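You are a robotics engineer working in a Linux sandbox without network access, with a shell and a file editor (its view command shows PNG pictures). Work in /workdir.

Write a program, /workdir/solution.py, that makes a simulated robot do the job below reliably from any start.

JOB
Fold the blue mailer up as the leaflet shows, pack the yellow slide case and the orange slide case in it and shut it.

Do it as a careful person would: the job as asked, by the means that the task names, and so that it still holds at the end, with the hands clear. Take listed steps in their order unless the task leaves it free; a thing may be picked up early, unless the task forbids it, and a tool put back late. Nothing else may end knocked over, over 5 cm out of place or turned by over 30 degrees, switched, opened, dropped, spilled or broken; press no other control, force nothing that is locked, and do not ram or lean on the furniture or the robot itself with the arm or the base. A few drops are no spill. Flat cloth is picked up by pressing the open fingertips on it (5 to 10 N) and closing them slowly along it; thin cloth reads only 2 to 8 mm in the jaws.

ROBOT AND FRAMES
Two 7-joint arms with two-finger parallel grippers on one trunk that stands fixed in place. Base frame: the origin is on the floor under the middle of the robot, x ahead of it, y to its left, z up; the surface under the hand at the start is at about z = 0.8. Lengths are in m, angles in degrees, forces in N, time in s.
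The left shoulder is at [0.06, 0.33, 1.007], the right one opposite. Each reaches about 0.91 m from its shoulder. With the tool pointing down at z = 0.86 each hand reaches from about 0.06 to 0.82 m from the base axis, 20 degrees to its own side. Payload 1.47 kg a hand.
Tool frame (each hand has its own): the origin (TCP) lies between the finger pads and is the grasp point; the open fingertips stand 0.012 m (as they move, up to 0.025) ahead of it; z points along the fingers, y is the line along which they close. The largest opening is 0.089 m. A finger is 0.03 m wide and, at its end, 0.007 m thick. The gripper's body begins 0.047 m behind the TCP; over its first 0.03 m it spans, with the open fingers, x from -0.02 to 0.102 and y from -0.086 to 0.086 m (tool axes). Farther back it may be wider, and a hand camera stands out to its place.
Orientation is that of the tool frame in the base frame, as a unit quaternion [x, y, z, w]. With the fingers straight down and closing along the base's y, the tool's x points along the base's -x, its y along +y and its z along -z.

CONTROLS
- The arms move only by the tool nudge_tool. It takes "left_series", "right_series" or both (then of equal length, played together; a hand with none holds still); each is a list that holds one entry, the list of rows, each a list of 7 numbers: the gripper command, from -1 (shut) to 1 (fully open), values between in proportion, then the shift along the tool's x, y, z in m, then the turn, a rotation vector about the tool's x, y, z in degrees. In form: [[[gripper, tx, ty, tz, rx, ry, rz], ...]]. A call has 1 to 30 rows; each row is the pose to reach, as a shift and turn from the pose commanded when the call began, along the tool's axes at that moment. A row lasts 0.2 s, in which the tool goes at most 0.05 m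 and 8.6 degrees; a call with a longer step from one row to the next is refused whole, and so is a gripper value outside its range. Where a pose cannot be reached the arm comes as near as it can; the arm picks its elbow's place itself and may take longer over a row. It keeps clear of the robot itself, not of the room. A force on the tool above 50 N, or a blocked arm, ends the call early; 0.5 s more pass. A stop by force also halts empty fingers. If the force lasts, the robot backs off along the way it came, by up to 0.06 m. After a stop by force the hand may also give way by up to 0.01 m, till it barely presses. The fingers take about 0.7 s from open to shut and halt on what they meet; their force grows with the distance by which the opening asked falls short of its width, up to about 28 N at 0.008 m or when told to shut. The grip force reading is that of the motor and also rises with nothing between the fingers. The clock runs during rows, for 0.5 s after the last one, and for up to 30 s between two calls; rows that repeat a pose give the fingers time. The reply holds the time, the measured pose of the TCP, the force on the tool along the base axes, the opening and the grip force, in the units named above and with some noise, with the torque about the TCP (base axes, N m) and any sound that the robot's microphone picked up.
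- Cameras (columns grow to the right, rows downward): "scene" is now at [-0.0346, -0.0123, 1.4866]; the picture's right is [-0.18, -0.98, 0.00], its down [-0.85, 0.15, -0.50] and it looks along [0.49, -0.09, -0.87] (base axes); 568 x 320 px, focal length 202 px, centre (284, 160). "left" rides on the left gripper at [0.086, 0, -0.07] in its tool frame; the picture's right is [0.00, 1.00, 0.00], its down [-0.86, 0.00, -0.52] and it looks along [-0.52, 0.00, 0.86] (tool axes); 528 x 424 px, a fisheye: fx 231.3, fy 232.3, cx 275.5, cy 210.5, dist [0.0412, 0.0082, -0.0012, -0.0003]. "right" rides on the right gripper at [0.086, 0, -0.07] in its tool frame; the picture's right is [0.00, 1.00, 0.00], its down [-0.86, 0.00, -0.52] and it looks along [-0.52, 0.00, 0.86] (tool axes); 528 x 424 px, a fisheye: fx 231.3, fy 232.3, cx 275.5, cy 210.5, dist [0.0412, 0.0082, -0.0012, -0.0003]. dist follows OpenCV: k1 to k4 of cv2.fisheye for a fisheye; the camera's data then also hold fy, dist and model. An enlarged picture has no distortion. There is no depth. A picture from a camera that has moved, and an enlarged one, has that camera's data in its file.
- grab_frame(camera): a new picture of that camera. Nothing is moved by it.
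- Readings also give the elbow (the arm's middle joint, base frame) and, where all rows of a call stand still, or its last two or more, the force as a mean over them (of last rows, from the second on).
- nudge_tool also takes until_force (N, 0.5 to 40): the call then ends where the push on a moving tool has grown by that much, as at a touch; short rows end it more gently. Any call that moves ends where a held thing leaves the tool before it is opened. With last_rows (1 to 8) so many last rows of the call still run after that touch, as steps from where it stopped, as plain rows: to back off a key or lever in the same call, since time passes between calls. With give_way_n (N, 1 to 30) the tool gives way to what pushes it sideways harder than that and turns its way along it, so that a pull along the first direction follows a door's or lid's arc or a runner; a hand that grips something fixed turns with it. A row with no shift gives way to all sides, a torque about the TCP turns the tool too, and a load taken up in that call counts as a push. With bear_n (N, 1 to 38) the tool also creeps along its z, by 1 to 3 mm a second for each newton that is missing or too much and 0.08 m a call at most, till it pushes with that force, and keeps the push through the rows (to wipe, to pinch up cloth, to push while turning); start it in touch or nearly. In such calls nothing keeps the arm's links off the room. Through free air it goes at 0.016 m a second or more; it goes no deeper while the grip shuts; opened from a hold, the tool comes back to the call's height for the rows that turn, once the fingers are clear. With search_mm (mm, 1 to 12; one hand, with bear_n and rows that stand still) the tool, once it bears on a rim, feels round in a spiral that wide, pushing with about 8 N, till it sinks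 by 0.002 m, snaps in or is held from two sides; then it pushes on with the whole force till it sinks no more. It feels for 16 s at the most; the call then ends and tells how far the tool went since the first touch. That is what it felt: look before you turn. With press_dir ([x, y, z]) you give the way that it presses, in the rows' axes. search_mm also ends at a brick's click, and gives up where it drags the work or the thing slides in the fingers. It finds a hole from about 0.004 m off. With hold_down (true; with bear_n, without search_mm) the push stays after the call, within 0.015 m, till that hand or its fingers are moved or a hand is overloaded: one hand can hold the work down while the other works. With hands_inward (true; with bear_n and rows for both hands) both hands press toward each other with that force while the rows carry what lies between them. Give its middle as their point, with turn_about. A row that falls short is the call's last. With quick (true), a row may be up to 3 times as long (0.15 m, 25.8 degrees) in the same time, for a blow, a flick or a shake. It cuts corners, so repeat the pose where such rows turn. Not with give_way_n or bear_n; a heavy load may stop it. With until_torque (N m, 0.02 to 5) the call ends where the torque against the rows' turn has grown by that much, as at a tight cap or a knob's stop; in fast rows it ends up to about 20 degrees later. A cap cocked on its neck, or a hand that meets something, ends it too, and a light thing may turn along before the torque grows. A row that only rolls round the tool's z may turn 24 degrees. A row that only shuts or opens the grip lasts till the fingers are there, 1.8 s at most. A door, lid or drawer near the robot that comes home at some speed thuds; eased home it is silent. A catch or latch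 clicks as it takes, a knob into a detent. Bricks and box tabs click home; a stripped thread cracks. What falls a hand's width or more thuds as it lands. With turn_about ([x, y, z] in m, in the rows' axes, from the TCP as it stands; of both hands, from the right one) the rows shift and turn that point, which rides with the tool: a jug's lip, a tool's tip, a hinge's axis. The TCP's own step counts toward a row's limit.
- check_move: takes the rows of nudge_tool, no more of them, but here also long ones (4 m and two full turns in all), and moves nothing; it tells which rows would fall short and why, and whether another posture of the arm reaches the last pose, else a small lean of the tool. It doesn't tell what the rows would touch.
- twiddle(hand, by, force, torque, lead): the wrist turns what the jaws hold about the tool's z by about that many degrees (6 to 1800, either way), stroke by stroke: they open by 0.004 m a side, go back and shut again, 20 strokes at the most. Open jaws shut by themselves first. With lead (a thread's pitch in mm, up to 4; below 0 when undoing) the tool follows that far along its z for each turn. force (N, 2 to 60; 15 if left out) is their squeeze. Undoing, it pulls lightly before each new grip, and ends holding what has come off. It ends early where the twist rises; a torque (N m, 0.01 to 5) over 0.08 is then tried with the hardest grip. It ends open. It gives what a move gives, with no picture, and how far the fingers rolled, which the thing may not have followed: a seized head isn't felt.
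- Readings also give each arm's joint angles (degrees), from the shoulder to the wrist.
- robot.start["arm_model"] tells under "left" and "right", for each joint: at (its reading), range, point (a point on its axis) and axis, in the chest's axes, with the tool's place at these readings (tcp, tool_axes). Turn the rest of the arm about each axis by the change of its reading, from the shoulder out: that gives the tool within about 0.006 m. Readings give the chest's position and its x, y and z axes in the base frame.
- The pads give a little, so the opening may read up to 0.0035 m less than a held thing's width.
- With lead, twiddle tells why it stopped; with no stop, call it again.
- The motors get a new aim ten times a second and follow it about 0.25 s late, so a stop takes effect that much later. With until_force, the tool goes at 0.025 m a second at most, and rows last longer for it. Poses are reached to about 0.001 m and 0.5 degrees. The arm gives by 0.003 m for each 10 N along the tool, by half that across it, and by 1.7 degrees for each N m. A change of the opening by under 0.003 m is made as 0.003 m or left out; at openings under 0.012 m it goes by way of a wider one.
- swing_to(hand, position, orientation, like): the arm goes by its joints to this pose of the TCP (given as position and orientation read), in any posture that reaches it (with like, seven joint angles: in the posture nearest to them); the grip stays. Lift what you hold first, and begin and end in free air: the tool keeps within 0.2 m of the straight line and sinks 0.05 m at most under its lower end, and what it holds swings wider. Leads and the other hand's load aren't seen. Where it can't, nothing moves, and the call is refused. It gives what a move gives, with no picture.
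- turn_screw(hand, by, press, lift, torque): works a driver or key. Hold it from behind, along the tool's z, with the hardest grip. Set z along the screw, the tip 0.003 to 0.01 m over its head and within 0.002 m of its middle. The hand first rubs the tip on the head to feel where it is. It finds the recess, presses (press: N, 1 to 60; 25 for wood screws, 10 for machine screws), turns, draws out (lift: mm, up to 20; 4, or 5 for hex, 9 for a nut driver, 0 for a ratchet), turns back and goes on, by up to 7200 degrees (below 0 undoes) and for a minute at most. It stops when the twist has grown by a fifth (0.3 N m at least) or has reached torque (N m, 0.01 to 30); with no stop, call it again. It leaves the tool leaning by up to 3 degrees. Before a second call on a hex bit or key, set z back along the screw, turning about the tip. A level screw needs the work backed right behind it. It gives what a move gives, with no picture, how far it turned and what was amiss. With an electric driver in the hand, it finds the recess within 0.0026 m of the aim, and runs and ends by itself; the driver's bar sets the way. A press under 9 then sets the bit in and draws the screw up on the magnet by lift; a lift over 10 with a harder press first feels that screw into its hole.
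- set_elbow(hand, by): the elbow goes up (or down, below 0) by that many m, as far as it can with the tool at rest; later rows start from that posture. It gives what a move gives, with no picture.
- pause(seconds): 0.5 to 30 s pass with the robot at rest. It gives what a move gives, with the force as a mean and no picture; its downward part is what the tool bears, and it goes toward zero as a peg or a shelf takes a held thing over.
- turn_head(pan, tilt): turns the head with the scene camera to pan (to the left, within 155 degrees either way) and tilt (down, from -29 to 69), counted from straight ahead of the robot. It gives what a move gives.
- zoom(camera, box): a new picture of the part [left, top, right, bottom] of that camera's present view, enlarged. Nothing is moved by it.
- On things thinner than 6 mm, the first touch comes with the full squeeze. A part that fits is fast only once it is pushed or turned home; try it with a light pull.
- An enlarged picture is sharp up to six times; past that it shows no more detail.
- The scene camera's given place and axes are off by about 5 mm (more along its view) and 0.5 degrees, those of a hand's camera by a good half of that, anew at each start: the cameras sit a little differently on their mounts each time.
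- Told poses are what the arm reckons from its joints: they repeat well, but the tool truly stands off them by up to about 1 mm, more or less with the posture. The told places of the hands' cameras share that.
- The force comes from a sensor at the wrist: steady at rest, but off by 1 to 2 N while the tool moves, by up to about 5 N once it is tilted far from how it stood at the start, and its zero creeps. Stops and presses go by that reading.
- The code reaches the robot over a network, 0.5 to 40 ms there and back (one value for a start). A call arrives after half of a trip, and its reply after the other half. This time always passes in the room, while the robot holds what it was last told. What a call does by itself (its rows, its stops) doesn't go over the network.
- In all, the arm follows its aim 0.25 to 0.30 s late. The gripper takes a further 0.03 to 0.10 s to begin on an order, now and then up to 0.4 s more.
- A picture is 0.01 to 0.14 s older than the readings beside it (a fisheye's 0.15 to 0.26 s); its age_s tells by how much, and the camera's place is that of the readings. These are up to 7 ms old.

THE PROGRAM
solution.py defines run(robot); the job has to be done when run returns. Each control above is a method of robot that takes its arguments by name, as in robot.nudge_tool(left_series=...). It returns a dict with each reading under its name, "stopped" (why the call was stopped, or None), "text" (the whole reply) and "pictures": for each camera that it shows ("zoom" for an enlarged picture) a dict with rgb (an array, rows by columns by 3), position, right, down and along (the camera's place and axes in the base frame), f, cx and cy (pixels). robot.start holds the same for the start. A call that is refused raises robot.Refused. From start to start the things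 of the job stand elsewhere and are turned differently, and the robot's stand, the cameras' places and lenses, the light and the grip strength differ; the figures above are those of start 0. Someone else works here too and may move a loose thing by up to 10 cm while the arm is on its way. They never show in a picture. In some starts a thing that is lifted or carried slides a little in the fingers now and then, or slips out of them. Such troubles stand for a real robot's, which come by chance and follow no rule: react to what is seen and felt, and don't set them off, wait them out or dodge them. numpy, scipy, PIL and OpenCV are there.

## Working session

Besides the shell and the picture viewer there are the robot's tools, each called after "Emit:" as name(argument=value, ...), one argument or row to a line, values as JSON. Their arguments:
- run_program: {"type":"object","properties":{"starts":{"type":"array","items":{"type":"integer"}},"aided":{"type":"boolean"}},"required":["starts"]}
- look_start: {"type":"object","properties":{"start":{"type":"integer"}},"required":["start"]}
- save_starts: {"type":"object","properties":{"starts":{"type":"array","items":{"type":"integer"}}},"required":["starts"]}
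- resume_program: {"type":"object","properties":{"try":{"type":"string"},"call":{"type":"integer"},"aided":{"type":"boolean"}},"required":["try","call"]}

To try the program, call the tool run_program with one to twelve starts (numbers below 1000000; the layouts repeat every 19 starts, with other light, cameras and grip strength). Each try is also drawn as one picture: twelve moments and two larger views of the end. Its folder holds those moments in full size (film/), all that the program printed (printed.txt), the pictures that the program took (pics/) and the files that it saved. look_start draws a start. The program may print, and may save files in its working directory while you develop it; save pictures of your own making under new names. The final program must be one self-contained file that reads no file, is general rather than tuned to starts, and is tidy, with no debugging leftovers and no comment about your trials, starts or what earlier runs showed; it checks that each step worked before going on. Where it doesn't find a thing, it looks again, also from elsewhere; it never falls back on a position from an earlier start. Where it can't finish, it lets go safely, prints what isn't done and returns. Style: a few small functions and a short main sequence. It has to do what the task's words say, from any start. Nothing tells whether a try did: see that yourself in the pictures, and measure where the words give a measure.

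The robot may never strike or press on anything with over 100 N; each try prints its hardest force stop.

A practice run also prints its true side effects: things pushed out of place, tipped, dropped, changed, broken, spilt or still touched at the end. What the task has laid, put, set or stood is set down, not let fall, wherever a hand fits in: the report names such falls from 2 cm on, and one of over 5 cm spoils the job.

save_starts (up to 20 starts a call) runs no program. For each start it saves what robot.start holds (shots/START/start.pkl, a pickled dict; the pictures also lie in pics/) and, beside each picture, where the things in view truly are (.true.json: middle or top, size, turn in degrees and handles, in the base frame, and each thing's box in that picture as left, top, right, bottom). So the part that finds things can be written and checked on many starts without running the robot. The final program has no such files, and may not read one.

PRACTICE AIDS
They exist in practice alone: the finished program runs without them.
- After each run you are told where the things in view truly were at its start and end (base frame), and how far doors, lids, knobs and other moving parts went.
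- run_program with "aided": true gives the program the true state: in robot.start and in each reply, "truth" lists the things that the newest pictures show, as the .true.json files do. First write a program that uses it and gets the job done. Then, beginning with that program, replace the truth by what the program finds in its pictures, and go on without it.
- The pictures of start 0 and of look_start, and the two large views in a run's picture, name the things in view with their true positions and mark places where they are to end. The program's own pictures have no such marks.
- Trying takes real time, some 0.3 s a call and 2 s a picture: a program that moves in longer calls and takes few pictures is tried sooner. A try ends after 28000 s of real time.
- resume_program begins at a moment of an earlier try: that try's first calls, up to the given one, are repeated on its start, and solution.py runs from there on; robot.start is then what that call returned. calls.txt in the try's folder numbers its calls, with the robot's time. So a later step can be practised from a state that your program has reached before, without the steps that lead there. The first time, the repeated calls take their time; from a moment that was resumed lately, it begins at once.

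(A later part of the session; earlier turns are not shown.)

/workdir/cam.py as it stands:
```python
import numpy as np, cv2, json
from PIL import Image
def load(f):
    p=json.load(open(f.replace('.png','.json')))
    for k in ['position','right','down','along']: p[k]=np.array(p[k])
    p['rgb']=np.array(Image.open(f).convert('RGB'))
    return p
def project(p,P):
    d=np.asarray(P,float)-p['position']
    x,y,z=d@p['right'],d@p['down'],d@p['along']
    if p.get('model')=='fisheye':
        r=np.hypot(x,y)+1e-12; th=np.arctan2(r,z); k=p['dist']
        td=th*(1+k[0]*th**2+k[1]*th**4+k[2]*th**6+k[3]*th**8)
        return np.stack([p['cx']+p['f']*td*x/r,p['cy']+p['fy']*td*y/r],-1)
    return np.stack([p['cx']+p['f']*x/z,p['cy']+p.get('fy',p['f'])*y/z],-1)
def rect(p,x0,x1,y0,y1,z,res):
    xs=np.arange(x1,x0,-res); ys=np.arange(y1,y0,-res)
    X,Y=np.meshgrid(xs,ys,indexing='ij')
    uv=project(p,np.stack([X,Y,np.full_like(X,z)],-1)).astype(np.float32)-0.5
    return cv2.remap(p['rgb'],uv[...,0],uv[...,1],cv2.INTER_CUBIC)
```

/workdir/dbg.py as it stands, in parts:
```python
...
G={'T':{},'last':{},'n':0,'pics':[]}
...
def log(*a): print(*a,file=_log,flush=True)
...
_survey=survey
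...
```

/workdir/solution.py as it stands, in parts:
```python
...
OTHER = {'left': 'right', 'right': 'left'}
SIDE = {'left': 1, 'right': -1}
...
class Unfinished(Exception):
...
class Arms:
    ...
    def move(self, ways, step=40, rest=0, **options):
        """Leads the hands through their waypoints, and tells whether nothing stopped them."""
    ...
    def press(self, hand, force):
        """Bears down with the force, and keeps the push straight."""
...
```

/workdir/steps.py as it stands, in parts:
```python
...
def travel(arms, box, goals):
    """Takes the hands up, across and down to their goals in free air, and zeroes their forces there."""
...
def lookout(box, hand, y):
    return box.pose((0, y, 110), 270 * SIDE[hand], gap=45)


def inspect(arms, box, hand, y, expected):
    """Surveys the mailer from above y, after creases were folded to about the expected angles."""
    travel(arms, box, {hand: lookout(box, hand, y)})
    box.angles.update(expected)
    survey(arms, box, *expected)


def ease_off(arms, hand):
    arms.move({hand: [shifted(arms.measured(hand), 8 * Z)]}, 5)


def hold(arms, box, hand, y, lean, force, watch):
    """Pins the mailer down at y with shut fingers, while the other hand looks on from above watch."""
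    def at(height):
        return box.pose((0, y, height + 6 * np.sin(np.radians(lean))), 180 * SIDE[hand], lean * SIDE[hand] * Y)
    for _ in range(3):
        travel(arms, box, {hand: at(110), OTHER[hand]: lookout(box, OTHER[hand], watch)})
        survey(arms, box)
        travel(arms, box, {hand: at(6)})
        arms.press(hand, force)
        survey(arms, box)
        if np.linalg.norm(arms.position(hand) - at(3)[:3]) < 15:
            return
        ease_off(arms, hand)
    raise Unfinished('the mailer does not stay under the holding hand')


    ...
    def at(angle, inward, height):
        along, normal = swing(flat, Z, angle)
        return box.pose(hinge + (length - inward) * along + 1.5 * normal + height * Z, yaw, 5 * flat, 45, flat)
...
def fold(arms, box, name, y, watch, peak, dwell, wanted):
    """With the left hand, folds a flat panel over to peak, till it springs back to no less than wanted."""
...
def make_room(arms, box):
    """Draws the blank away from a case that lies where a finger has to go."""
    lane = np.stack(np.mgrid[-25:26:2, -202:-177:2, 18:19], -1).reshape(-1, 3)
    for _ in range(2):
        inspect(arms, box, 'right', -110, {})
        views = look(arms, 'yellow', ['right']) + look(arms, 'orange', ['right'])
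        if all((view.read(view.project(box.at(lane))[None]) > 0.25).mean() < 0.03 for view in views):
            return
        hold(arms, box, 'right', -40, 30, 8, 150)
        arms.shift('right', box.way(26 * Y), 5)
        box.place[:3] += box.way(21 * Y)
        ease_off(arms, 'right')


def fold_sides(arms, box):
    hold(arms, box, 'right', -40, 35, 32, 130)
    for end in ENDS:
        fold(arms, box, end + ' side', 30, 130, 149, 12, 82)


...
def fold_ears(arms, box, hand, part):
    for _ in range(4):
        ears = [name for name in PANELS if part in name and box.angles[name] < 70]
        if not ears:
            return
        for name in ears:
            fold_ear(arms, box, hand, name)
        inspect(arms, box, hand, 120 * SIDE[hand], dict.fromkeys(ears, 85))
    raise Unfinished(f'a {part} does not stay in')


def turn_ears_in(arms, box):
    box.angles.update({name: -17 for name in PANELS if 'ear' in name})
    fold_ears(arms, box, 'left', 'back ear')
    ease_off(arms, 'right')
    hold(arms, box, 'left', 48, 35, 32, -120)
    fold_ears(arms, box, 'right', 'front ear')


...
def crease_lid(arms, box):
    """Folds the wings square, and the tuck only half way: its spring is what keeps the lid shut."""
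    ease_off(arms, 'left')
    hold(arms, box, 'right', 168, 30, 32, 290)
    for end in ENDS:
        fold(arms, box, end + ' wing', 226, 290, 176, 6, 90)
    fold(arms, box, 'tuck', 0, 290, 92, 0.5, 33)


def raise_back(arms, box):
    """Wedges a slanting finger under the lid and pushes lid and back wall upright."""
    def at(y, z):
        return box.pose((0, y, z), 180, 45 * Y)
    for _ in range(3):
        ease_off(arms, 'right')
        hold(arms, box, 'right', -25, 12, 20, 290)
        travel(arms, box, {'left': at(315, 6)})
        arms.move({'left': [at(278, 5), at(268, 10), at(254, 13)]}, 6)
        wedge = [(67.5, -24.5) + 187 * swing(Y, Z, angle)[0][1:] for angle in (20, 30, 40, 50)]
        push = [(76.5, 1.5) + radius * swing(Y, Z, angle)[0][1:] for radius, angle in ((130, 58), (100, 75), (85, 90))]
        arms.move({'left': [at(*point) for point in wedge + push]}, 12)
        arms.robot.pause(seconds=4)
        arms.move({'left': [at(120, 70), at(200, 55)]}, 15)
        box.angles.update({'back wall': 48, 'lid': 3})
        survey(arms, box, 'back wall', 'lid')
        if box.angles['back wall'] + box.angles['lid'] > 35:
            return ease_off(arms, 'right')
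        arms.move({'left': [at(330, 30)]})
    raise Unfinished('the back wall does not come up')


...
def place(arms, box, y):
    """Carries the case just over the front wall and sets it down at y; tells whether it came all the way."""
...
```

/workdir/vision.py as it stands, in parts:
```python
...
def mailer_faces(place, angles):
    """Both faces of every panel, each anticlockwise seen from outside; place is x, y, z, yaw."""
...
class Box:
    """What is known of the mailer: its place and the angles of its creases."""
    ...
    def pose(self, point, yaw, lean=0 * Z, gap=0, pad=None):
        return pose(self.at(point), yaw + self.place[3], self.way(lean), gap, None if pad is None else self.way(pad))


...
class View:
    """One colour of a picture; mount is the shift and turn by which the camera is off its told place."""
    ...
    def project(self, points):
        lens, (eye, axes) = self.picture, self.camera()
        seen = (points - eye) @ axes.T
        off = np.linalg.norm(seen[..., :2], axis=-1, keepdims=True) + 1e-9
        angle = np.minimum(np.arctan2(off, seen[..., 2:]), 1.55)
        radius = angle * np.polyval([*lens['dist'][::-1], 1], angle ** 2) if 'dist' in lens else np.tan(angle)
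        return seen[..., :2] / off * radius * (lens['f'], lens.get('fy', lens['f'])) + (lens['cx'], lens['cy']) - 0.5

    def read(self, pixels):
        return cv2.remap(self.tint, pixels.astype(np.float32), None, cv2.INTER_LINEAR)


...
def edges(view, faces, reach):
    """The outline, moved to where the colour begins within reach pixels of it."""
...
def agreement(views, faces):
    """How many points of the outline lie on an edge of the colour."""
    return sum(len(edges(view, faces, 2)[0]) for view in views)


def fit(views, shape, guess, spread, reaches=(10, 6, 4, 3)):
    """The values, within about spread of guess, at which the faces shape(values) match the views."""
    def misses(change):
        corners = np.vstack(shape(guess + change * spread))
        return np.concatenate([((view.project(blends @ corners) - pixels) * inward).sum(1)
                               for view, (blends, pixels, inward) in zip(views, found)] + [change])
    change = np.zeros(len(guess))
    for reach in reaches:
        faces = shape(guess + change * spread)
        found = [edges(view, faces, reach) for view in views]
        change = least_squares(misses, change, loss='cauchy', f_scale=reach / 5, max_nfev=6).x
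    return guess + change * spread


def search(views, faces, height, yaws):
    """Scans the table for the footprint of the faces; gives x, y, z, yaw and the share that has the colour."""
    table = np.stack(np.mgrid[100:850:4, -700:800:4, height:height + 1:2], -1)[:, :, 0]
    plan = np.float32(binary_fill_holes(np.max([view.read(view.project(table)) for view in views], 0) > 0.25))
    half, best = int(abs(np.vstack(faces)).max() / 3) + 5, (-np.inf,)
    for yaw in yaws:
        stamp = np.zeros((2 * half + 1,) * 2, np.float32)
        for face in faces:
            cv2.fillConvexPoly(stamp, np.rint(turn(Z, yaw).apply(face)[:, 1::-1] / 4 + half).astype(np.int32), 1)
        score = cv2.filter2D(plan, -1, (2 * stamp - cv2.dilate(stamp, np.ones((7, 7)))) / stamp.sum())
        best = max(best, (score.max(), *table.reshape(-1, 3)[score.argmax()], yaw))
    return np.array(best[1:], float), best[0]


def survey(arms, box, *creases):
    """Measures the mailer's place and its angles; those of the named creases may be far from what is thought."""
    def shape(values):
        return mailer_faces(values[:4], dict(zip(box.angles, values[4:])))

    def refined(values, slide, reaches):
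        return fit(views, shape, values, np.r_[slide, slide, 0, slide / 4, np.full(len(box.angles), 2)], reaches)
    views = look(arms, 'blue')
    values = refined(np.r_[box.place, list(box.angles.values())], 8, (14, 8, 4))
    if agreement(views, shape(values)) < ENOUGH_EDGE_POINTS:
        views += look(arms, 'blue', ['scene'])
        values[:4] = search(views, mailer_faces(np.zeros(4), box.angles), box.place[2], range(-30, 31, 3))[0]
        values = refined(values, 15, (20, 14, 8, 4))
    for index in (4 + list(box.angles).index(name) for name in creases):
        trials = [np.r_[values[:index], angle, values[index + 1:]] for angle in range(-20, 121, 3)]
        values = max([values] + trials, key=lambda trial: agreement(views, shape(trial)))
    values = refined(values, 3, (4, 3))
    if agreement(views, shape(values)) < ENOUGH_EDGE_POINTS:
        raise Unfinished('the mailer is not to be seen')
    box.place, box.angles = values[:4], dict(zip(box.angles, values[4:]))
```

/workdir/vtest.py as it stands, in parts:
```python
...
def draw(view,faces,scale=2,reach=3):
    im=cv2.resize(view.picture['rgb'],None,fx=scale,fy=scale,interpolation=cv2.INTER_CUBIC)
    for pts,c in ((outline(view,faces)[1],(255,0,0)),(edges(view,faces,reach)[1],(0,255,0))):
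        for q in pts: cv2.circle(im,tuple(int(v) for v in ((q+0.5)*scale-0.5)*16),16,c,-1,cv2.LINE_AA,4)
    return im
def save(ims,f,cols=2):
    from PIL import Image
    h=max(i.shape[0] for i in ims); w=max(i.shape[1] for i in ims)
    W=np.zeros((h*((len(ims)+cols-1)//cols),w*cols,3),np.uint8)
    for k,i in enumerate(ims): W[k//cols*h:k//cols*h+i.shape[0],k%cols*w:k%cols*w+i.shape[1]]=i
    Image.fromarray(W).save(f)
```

```bash
cd /workdir && cat dbg.py mk.py vtest.py
```

```text
# ======== debug layer
import pickle, time, functools
NAMES={'right side':'far side','left side':'near side','right back ear':'far back ear','left back ear':'near back ear','right front ear':'far front ear','left front ear':'near front ear','front wall':'front wall','wall top':'wall top','inner wall':'inner wall','back wall':'back wall','lid':'lid','right lid wing':'far wing','left lid wing':'near wing','lid flap':'tuck'}
SH=lambda n:''.join(w[0] for w in n.split()).upper() if ' ' in n else n[:3].upper()
SH=lambda n,f=SH:'FRW' if n=='front wall' else f(n)
G={'T':{},'last':{},'n':0,'pics':[]}
_log=open('log.txt','w')
def log(*a): print(*a,file=_log,flush=True)
def both(*a): print(*a); log(*a)
def truth(rep):
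    t=rep.get('truth') or []; t=t['things'] if isinstance(t,dict) else t
    return {a['name']:a for a in t}
def true_state():
    T=G['T']; m=T.get('blue mailer')
    return (np.r_[1000*np.array(m['centre'][:2]),815,m['yaw']] if m else None),{v:T['blue mailer '+k]['now'] for k,v in NAMES.items() if 'blue mailer '+k in T}
def look(arms, colour, cameras=OTHER):
    V=[]; G['T']={}
    for c in cameras:
        r=arms.robot.grab_frame(camera=c); G['T'].update(truth(r)); V.append(View(r['pictures'][c], colour, arms.mount[c]))
    G['views']=V
    return V
def peek(arms,tag=''):
    if not AIDED(arms): return
    look(arms,'blue'); p,a=true_state()
    ch=' '.join(f'{SH(k)}={v:.0f}' for k,v in a.items() if abs(v-G['last'].get(k,0))>0.9); G['last'].update({k:v for k,v in a.items() if abs(v-G['last'].get(k,0))>0.9})
    log('      peek',tag,None if p is None else p[[0,1,3]].round(),ch)
AIDED=lambda arms:'truth' in arms.robot.start
_survey=survey
def survey(arms,box,*creases):
    before=(box.place.copy(),dict(box.angles)); t=time.process_time()
    try: _survey(arms,box,*creases)
    finally:
        p,a=true_state(); G['n']+=1
        pickle.dump(dict(views=[(v.picture,v.mount.copy()) for v in G['views']],before=before,creases=creases,place=p,angles=a,t=arms.reply['t']),open(f"sv{G['n']:02d}.pkl",'wb')) if SAVE else None
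        n=[agreement([v],mailer_faces(box.place,box.angles)) for v in G['views']]
        s=' '.join(f"{SH(k)}={v:.0f}"+(f"/{a[k]:.0f}" if k in a else '') for k,v in box.angles.items() if k in creases or (k in a and abs(a[k]-v)>6))
        log(f"   sv{G['n']} t={arms.reply['t']:.0f}",n,(box.place if p is None else box.place-p)[[0,1,3]].round(1),s,f'{time.process_time()-t:.1f}s')
        G['last'].update(a)
_fit_case=fit_case
def fit_case(views,guess):
    c=_fit_case(views,guess); G['n']+=1
    T={k:v for k,v in G['T'].items() if 'slide case' in k}
    pickle.dump(dict(views=[(v.picture,v.mount.copy()) for v in views],guess=guess,truth=T),open(f"cs{G['n']:02d}.pkl",'wb')) if SAVE else None
    s=''
    if c is not None:
        s=f'{c.round(1)} {[agreement([v],case_faces(c)) for v in views]}'
        if T:
            t=min(T.values(),key=lambda t:np.linalg.norm(1000*np.array(t['centre'])-c[:3])); s+=f" err {(c[:3]-1000*np.array(t['centre'])).round(1)} {wrap(c[3]-t['yaw'],180):.1f} tilt {t['tilt']}"
    log(f"   cs{G['n']}",s or 'None')
    return c
_move=Arms.move
def _logged(self,ways,*a,**k):
    import sys
    ok=_move(self,ways,*a,**k); f=sys._getframe(1)
    while f.f_code.co_name in('shift',): f=f.f_back
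    name=f.f_code.co_name
    with open('state.txt','a') as o: o.write(repr((self.reply['t'],dict(aim={h:v.tolist() for h,v in self.aim.items()},zero={h:v.tolist() for h,v in self.zero.items()},mount={h:v.tolist() for h,v in self.mount.items()},place=G['box'].place.tolist(),angles={k:float(v) for k,v in G['box'].angles.items()})))+'\n')
    err={h:self.position(h)-self.aim[h][:3] for h in ways}
    if name!='travel' or max(np.linalg.norm(e) for e in err.values())>2.5:
        log(f"    {self.reply['t']:.1f} {name}",*[f"{h[0]} e=%.1f,%.1f,%.1f F=%.1f,%.1f,%.1f g={self.gap(h):.1f}/{self.reply[h+'_grip_force']:.0f}"%(*err[h],*self.force(h)) for h in ways],'' if ok else 'STOP')
    for line in self.reply['text'].split('\n'):
        if line.split(':')[0] not in ('t','chest position','chest axes','head pan, tilt') and not line.startswith(('left','right','truth')): log('    TEXT',line[:200])
    if name in PEEK: peek(self)
    return ok
Arms.move=_logged
def run(robot):
    arms,box=Arms(robot),Box(); G['box']=box
    if STATE:
        for k in ('aim','zero','mount'): setattr(arms,k,{h:np.array(v) for h,v in STATE[k].items()})
        box.place,box.angles=np.array(STATE['place']),STATE['angles']
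    for title,step in (CUSTOM or STEPS[FIRST:LAST]):
        log('==',title,arms.reply['t'])
        try: step(arms,box)
        except (Unfinished,robot.Refused) as reason:
            both('FAILED',title,arms.reply['t'],reason); break
        if step is find_blank: log('mount',arms.mount['left'].round(2),arms.mount['right'].round(2),box.place.round(1))
    else: both('all done',arms.reply['t'])
    if LAST>=10 and not CUSTOM: withdraw(arms,box)
"""mk.py final | mk.py [first=N] [last=N] [at=TRY/CALL] [peek=a,b] [save=1] [custom=file]"""
import sys,glob
parts=[open(f).read().strip()+'\n' for f in ('core.py','vision.py','steps.py','main.py')]
src='\n\n'.join(parts)
if sys.argv[1:]!=['final']:
    o=dict(a.split('=') for a in sys.argv[1:]); state=None
    if 'at' in o:
        n,call=o['at'].split('/'); d=glob.glob(f'runs/{int(n):03d}_*')[0]
        t=[float(l.split()[1]) for l in open(d+'/calls.txt') if l.split()[0]==call][0]
        a=[x for x in map(eval,open(d+'/state.txt')) if x[0]<=t+0.06][-1]; print(d,t,a[0]); state=a[1]
    src+=f"\n\nSTATE={state!r}\nFIRST,LAST,SAVE,PEEK,CUSTOM={o.get('first',0)},{o.get('last',10)},{o.get('save',1)},{o.get('peek','').split(',')!r},None\n"+open('dbg.py').read()
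    if 'custom' in o: src+=open(o['custom']).read()
open('solution.py','w').write(src)
import sys,json,pickle,cv2
exec(open('core.py').read()); exec(open('vision.py').read())
from cam import load
def loadp(f):
    p=load(f)
    if p.get('dist') is None: p.pop('dist',None)
    return p
def draw(view,faces,scale=2,reach=3):
    im=cv2.resize(view.picture['rgb'],None,fx=scale,fy=scale,interpolation=cv2.INTER_CUBIC)
    for pts,c in ((outline(view,faces)[1],(255,0,0)),(edges(view,faces,reach)[1],(0,255,0))):
        for q in pts: cv2.circle(im,tuple(int(v) for v in ((q+0.5)*scale-0.5)*16),16,c,-1,cv2.LINE_AA,4)
    return im
def save(ims,f,cols=2):
    from PIL import Image
    h=max(i.shape[0] for i in ims); w=max(i.shape[1] for i in ims)
    W=np.zeros((h*((len(ims)+cols-1)//cols),w*cols,3),np.uint8)
    for k,i in enumerate(ims): W[k//cols*h:k//cols*h+i.shape[0],k%cols*w:k%cols*w+i.shape[1]]=i
    Image.fromarray(W).save(f)
```

```bash
cd /workdir && cat > t3.py <<'EOF'
exec(open('vtest.py').read())
import glob
def ld(f):
    d=pickle.load(open(f,'rb')); d['V']=[View(p,'blue',m) for p,m in d['views']]; return d
ims=[]
for n in sys.argv[2:]:
    d=ld(glob.glob(f'runs/{sys.argv[1]}_*/sv{int(n):02d}.pkl')[0])
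    ang={k:d['angles'].get(k,d['before'][1][k]) for k in d['before'][1]}
    print(n,{k:round(v) for k,v in ang.items() if abs(v)>1})
    for v in d['V'][:2]: ims.append(draw(v,mailer_faces(d['place'],ang),1.4))
save(ims,'pics/a.png',2)
EOF
python t3.py 032 7 12
```

```text
7 {'tuck': -1, 'near side': 82, 'near back ear': 84, 'near front ear': -8, 'near wing': -17, 'far side': 81, 'far back ear': 85, 'far front ear': -10}
12 {'tuck': -18, 'near side': 80, 'near back ear': 84, 'near front ear': 93, 'near wing': -5, 'far side': 82, 'far back ear': 88, 'far front ear': 86, 'far wing': -5}
```

View /workdir/pics/a.png

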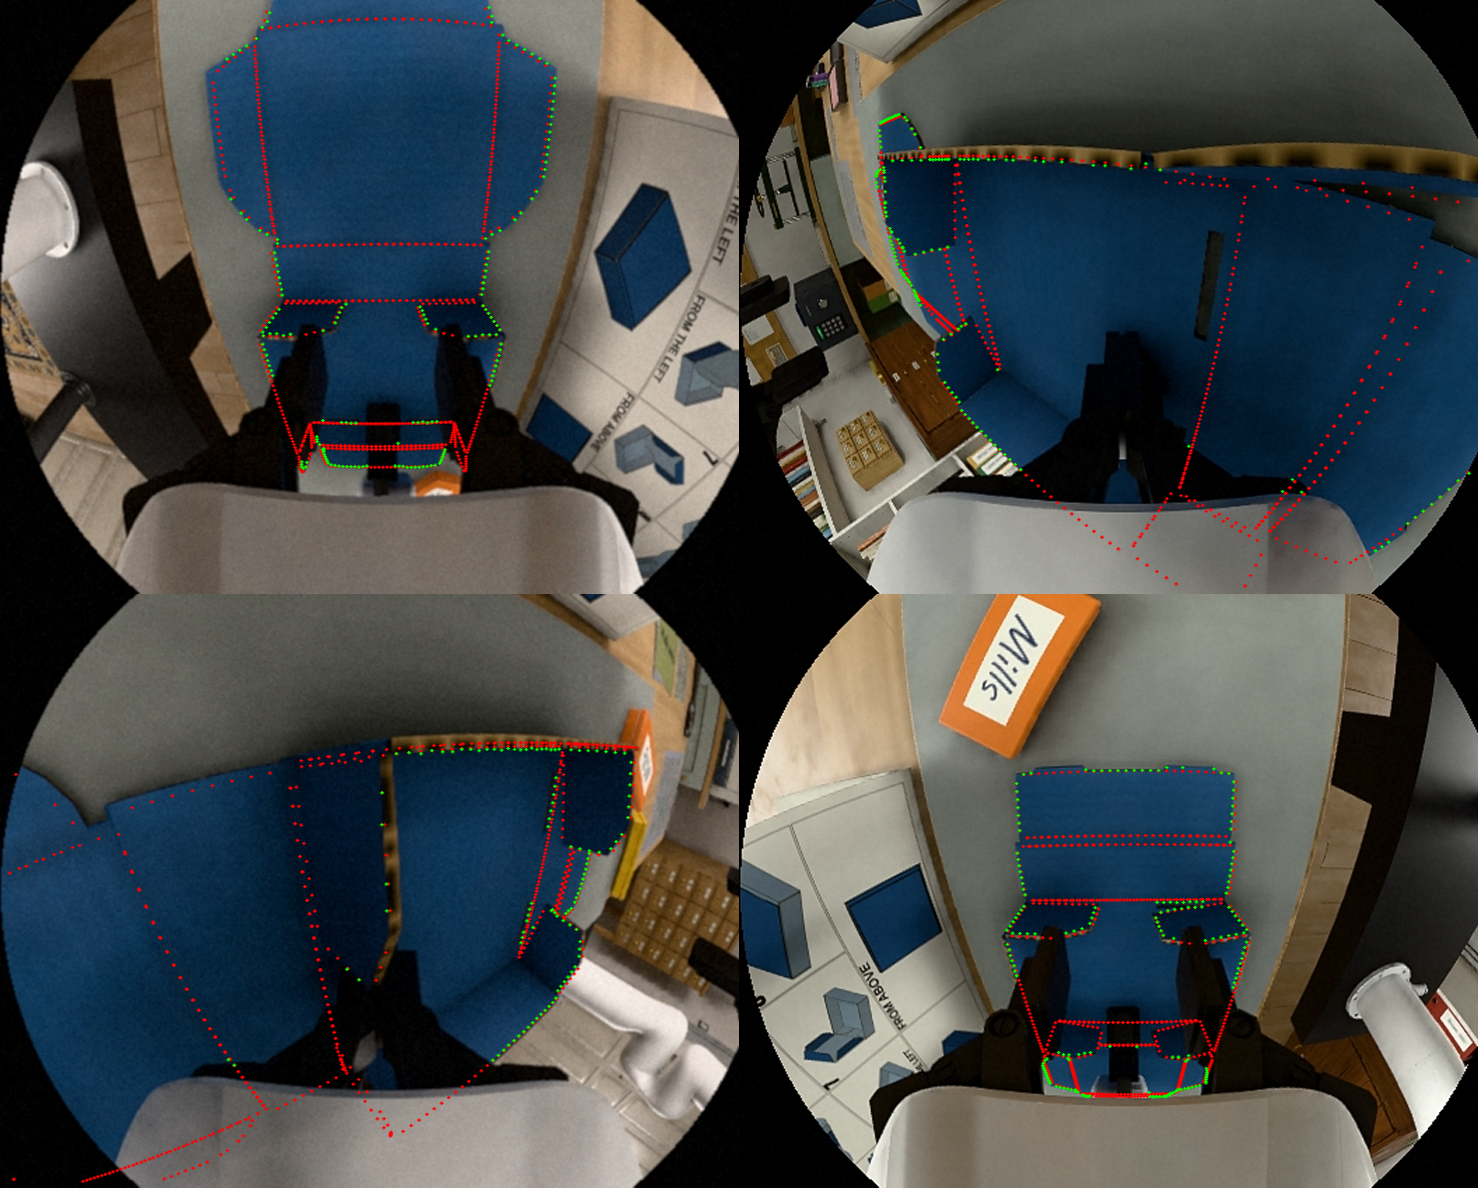

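```bash
cd /workdir && python - <<'EOF'
s=open('vision.py').read()
old=s[s.index("def fit(views"):s.index("def search(")]
new='''def fit(views, shape, guess, spread, reaches=(10, 6, 4, 3)):
    """The values, within about spread of guess, at which the faces shape(values) match the views."""
    def values(change):
        return guess + change @ np.diag(spread)[spread > 0]

    def misses(change):
        corners = np.vstack(shape(values(change)))
        off = np.concatenate([((view.project(blends @ corners) - pixels) * inward).sum(1)
                              for view, (blends, pixels, inward) in zip(views, found)])
        return np.r_[np.sign(off) * reach / 5 * np.sqrt(np.log1p((5 * off / reach) ** 2)), change]
    change = np.zeros((spread > 0).sum())
    for reach in reaches:
        faces = shape(values(change))
        found = [edges(view, faces, reach) for view in views]
        change = least_squares(misses, change, max_nfev=8).x
    return values(change)


'''
s=s.replace(old,new)
old=s[s.index("    def refined(values, slide"):s.index("    views = look(arms, 'blue')\n    values = refined")]
new='''    def refined(values, slide, reaches):
        play = [2 * (name in creases or angle > 20) for name, angle in box.angles.items()]
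        return fit(views, shape, values, np.r_[slide, slide, 0, slide / 4, play], reaches)
'''
s=s.replace(old,new)
open('vision.py','w').write(s)
EOF
cat > t4.py <<'EOF'
exec(open('vtest.py').read())
import glob,time
SH=lambda n:'FRW' if n=='front wall' else ''.join(w[0] for w in n.split()).upper() if ' ' in n else n[:3].upper()
box=None
files=sorted(f for r in sys.argv[1].split(',') for f in glob.glob(f'runs/{r}_*/sv*.pkl'))
for f in files:
    d=pickle.load(open(f,'rb')); V=[View(p,'blue',m) for p,m in d['views']]
    def look(arms,colour,cameras=None): return list(V) if cameras is None else []
    if box is None or 'fresh' in sys.argv:
        box=Box(); box.place=d['before'][0].copy(); box.angles=dict(d['before'][1])
    else:
        for k in box.angles:
            if k in d['creases'] or (d['before'][1][k]==-17 and 'ear' in k): box.angles[k]=d['before'][1][k]
    t=time.time()
    try: survey(None,box,*d['creases'])
    except Unfinished as e: print(e)
    a=d['angles']
    print(f[-8:-4],[agreement([v],mailer_faces(box.place,box.angles)) for v in V],(box.place-d['place'])[[0,1,3]].round(1) if d['place'] is not None else '',' '.join(f"{SH(k)}={v:.0f}"+(f"/{a[k]:.0f}" if k in a else '') for k,v in box.angles.items() if k in d['creases'] or (k in a and abs(a[k]-v)>4)),f'{time.time()-t:.1f}s')
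EOF
python t4.py 032
```

```text
sv01 [199, 210] [ 1.2  1.  -0. ]  0.2s
sv02 [232, 264] [1.2 0.6 0. ]  0.2s
sv03 [225, 211] [1.4 0.3 0. ]  0.2s
sv04 [181, 209] [ 1.5 -0.1  0. ] NS=58/85 NBE=0/-8 NFE=0/-8 0.7s
sv05 [176, 200] [1.5 0.6 0.3] NS=65/85 NBE=0/-8 NFE=0/-8 FS=13/13 0.8s
sv06 [148, 229] [ 0.8  0.5 -0.2] NS=67/85 NBE=0/-8 NFE=0/-8 FS=85/86 FBE=0/-10 FFE=0/-10 0.8s
sv07 [126, 131] [ 1.7  0.1 -0.1] NS=-17/82 NBE=110/84 NFE=-17/-8 FBE=-5/85 FFE=-17/-10 1.4s
sv08 [141, 136] [ 1.9 -0.1 -0. ] NS=-17/82 NBE=112/84 NFE=-17/-8 FBE=87/88 FFE=-17/-10 0.8s
sv09 [156, 134] [ 1.2  0.2 -0.2] NS=-17/82 NBE=113/84 NFE=-17/-8 FFE=-17/-10 0.3s
sv10 [109, 124] [ 1.5  0.2 -0.3] NS=-17/82 NBE=113/84 NFE=-17/-8 FFE=-17/-10 0.3s
sv11 [68, 124] [ 1.6  0.9 -0.3] NS=-17/82 NBE=113/84 NFE=43/84 FFE=84/86 1.4s
sv12 [69, 142] [ 1.9  0.3 -0.3] NS=-17/80 NBE=113/84 NFE=43/93 0.8s
sv13 [68, 138] [ 1.6  0.8 -0.4] NS=-17/79 NBE=113/84 NFE=43/93 0.9s
sv14 [69, 130] [ 1.5  0.5 -0.4] NS=-17/79 NBE=113/84 NFE=44/94 0.9s
```

```bash
cd /workdir && sed -i "s/for name in PANELS if 'ear' in name})/for name in PANELS if name.endswith(' ear')})/" steps.py && sed -i "s/==-17 and 'ear' in k/==-17 and k.endswith(' ear')/" t4.py && python t3.py 032 4 && cat > t5.py <<'EOF'
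exec(open('vtest.py').read())
import glob
d=pickle.load(open(glob.glob(f'runs/{sys.argv[1]}_*/sv{int(sys.argv[2]):02d}.pkl')[0],'rb')); V=[View(p,'blue',m) for p,m in d['views']]
ang={k:d['angles'].get(k,0) for k in d['before'][1]}
for kv in sys.argv[4:]:
    k,v=kv.split('='); ang[k]=float(v)
print(ang)
for a in range(-20,121,6): print(a,[agreement([v],mailer_faces(d['place']+(1.4,0.3,0,0),{**ang,sys.argv[3]:a})) for v in V])
EOF
python t5.py 032 4 'near side' | tr '\n' ' '; python t5.py 032 4 'near side' 'near back ear=0' 'near front ear=0' | tr '\n' ' '
```

```text
4 {'tuck': -2, 'near side': 85, 'near back ear': -8, 'near front ear': -8}
{'front wall': 0.0, 'wall top': -0.0, 'inner wall': -0.0, 'back wall': 0.0, 'lid': -0.0, 'tuck': 0, 'near side': 85.3, 'near back ear': -8.1, 'near front ear': -8.1, 'near wing': 0.0, 'far side': 0.0, 'far back ear': 0, 'far front ear': 0.0, 'far wing': 0} -20 [187, 183] -14 [188, 183] -8 [187, 185] -2 [187, 184] 4 [188, 187] 10 [190, 186] 16 [190, 188] 22 [192, 187] 28 [192, 186] 34 [193, 187] 40 [193, 186] 46 [191, 188] 52 [192, 190] 58 [192, 208] 64 [193, 211] 70 [196, 213] 76 [193, 216] 82 [196, 219] 88 [209, 219] 94 [197, 213] 100 [185, 196] 106 [199, 192] 112 [189, 190] 118 [184, 186] {'front wall': 0.0, 'wall top': -0.0, 'inner wall': -0.0, 'back wall': 0.0, 'lid': -0.0, 'tuck': 0, 'near side': 85.3, 'near back ear': 0.0, 'near front ear': 0.0, 'near wing': 0.0, 'far side': 0.0, 'far back ear': 0, 'far front ear': 0.0, 'far wing': 0} -20 [190, 187] -14 [191, 187] -8 [191, 188] -2 [190, 188] 4 [191, 192] 10 [192, 192] 16 [193, 194] 22 [192, 194] 28 [192, 193] 34 [191, 192] 40 [192, 192] 46 [191, 191] 52 [192, 194] 58 [183, 211] 64 [183, 210] 70 [180, 208] 76 [178, 207] 82 [174, 206] 88 [173, 200] 94 [173, 199] 100 [175, 180] 106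 [207, 176] 112 [199, 169] 118 [193, 166] 
```

View /workdir/pics/a.png

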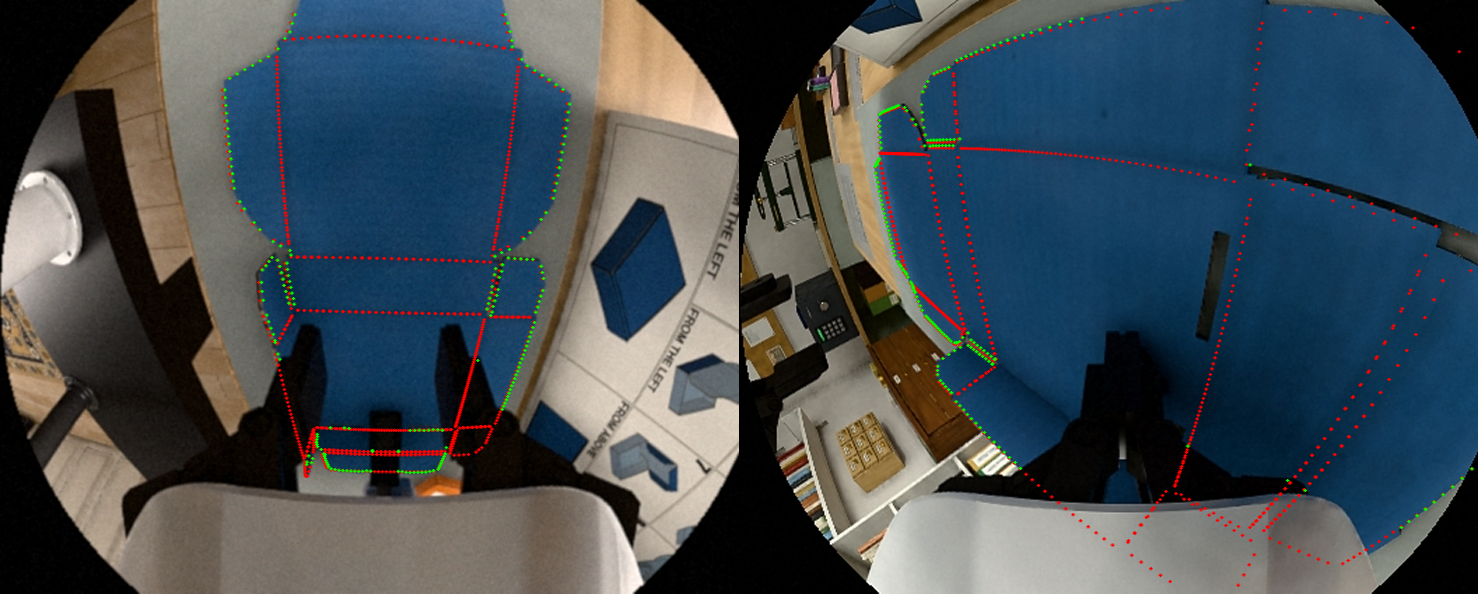

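```bash
cd /workdir && python - <<'EOF'
s=open('t4.py').read()
s=s.replace("    def look(arms","    if 'one' in sys.argv and len(V)>1: V=[max(V[:2],key=lambda v:v.picture['position'][2])]\n    def look(arms")
open('t4.py','w').write(s)
EOF
python t4.py 032 one; python t5.py 032 7 'far back ear' | tr '\n' ' ' | cut -c330-; echo; python t5.py 032 11 'near front ear' | tr '\n' ' '| cut -c330-
```

```text
sv01 [206] [ 1.2  0.3 -0.1]  0.1s
sv02 [224] [ 1.2  1.6 -0. ]  0.1s
sv03 [224] [1.6 0.7 0. ]  0.1s
sv04 [209] [1.6 0.5 0. ] NS=107/85 NBE=0/-8 NFE=0/-8 0.5s
sv05 [191] [2.4 0.5 0.6] NS=111/85 NBE=0/-8 NFE=0/-8 FS=6/13 0.5s
sv06 [176] [1.7 0.9 0.1] NS=111/85 NBE=0/-8 NFE=0/-8 FS=66/86 FBE=0/-10 FFE=0/-10 0.4s
sv07 [168] [ 1.5  1.1 -0.2] NS=112/82 NBE=2/84 NFE=-17/-8 FBE=86/85 FFE=-17/-10 0.8s
sv08 [178] [ 1.3  1.  -0.2] NS=110/82 NBE=2/84 NFE=-17/-8 FBE=87/88 FFE=-17/-10 0.5s
sv09 [139] [ 1.  -0.  -0.2] NS=114/82 NBE=2/84 NFE=-17/-8 FFE=-17/-10 0.2s
sv10 [133] [ 1.3 -0.1 -0.3] NS=116/82 NBE=2/84 NFE=-17/-8 FFE=-17/-10 0.2s
sv11 [149] [ 1.5  0.9 -0.3] NS=115/82 NBE=2/84 NFE=-1/84 FFE=84/86 0.8s
sv12 [158] [ 1.5 -0.1 -0.2] NS=117/80 NBE=2/84 NFE=-0/93 0.5s
sv13 [149] [ 1.3  0.7 -0.4] NS=116/79 NBE=2/84 NFE=-1/93 0.5s
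sv14 [143] [ 1.4  0.4 -0.4] NS=117/79 NBE=2/84 NFE=-1/94 0.5s
3] 10 [174, 148] 16 [174, 145] 22 [177, 145] 28 [174, 140] 34 [178, 142] 40 [187, 143] 46 [180, 145] 52 [180, 143] 58 [178, 139] 64 [179, 136] 70 [179, 136] 76 [182, 140] 82 [187, 144] 88 [187, 152] 94 [179, 152] 100 [178, 150] 106 [178, 149] 112 [178, 152] 118 [186, 153] 

[72, 149] 16 [72, 149] 22 [74, 147] 28 [72, 149] 34 [69, 153] 40 [69, 160] 46 [69, 155] 52 [69, 152] 58 [70, 153] 64 [71, 152] 70 [70, 153] 76 [72, 158] 82 [75, 164] 88 [83, 157] 94 [79, 152] 100 [78, 159] 106 [83, 158] 112 [78, 160] 118 [73, 160] 
```

```bash
cd /workdir && python - <<'EOF'
s=open('steps.py').read()
s=s.replace("return box.pose((0, y, 110), 270 * SIDE[hand], gap=45)","return box.pose((0, y, 110), 270 * SIDE[hand])")
s=s.replace("    survey(arms, box, *expected)","    survey(arms, box, hand, *expected)")
s=s.replace("""        survey(arms, box)
        travel(arms, box, {hand: at(6)})
        arms.press(hand, force)
        survey(arms, box)
""","""        survey(arms, box, OTHER[hand])
        travel(arms, box, {hand: at(6)})
        arms.press(hand, force)
        survey(arms, box, OTHER[hand])
""")
s=s.replace("hold(arms, box, 'right', -40, 35, 32, 130)","hold(arms, box, 'right', -40, 35, 32, 90)")
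s=s.replace("fold(arms, box, end + ' side', 30, 130, 149, 12, 82)","fold(arms, box, end + ' side', 30, 50, 149, 12, 82)")
s=s.replace("inspect(arms, box, hand, 120 * SIDE[hand], dict.fromkeys(ears, 85))","inspect(arms, box, hand, 50 * SIDE[hand], dict.fromkeys(ears, 85))")
s=s.replace("hold(arms, box, 'left', 48, 35, 32, -120)","hold(arms, box, 'left', 48, 35, 32, -80)")
s=s.replace("fold(arms, box, end + ' wing', 226, 290, 176, 6, 90)","fold(arms, box, end + ' wing', 226, 260, 176, 6, 90)")
s=s.replace("fold(arms, box, 'tuck', 0, 290, 92, 0.5, 33)","fold(arms, box, 'tuck', 0, 260, 92, 0.5, 33)")
old=s[s.index("        box.angles.update({'back wall': 48"):s.index("    raise Unfinished('the back wall does not come up')")]
new="""        ease_off(arms, 'right')
        inspect(arms, box, 'right', -60, {'back wall': 48, 'lid': 3})
        if box.angles['back wall'] + box.angles['lid'] > 35:
            return
        arms.move({'left': [at(330, 30)]})
"""
s=s.replace(old,new)
open('steps.py','w').write(s)
s=open('vision.py').read()
s=s.replace("def survey(arms, box, *creases):","def survey(arms, box, hand, *creases):")
s=s.replace("    views = look(arms, 'blue')\n    values = refined","    views = look(arms, 'blue', [hand])\n    values = refined")
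open('vision.py','w').write(s)
s=open('dbg.py').read()
s=s.replace("def survey(arms,box,*creases):","def survey(arms,box,hand,*creases):")
s=s.replace("    try: _survey(arms,box,*creases)\n    finally:\n","    try: _survey(arms,box,hand,*creases)\n    except Unfinished as e:\n        log('SURVEY FAILED',e)\n        if not ORACLE: raise\n    finally:\n")
s=s.replace("creases=creases,place=p","creases=creases,hand=hand,place=p")
s=s.replace("        G['last'].update(a)\n","""        G['last'].update(a)
        if ORACLE and p is not None:
            box.angles.update(a)
            if (abs(box.place-p)[[0,1,3]]>(4,4,1.5)).any(): log('   BAD PLACE'); box.place[[0,1,3]]=p[[0,1,3]]
""")
open('dbg.py','w').write(s)
s=open('mk.py').read()
s=s.replace('''src+=f"\\n\\nSTATE={state!r}\\n''','''src+=f"\\n\\nORACLE={o.get('oracle',0)}\\nSTATE={state!r}\\n''')
open('mk.py','w').write(s)
EOF
python mk.py oracle=1 peek=lock_front,crease_top,raise_front,shut && python -c "
import ast;ast.parse(open('solution.py').read())" && grep -n "ORACLE=" solution.py
```

```text
797:ORACLE=1
```

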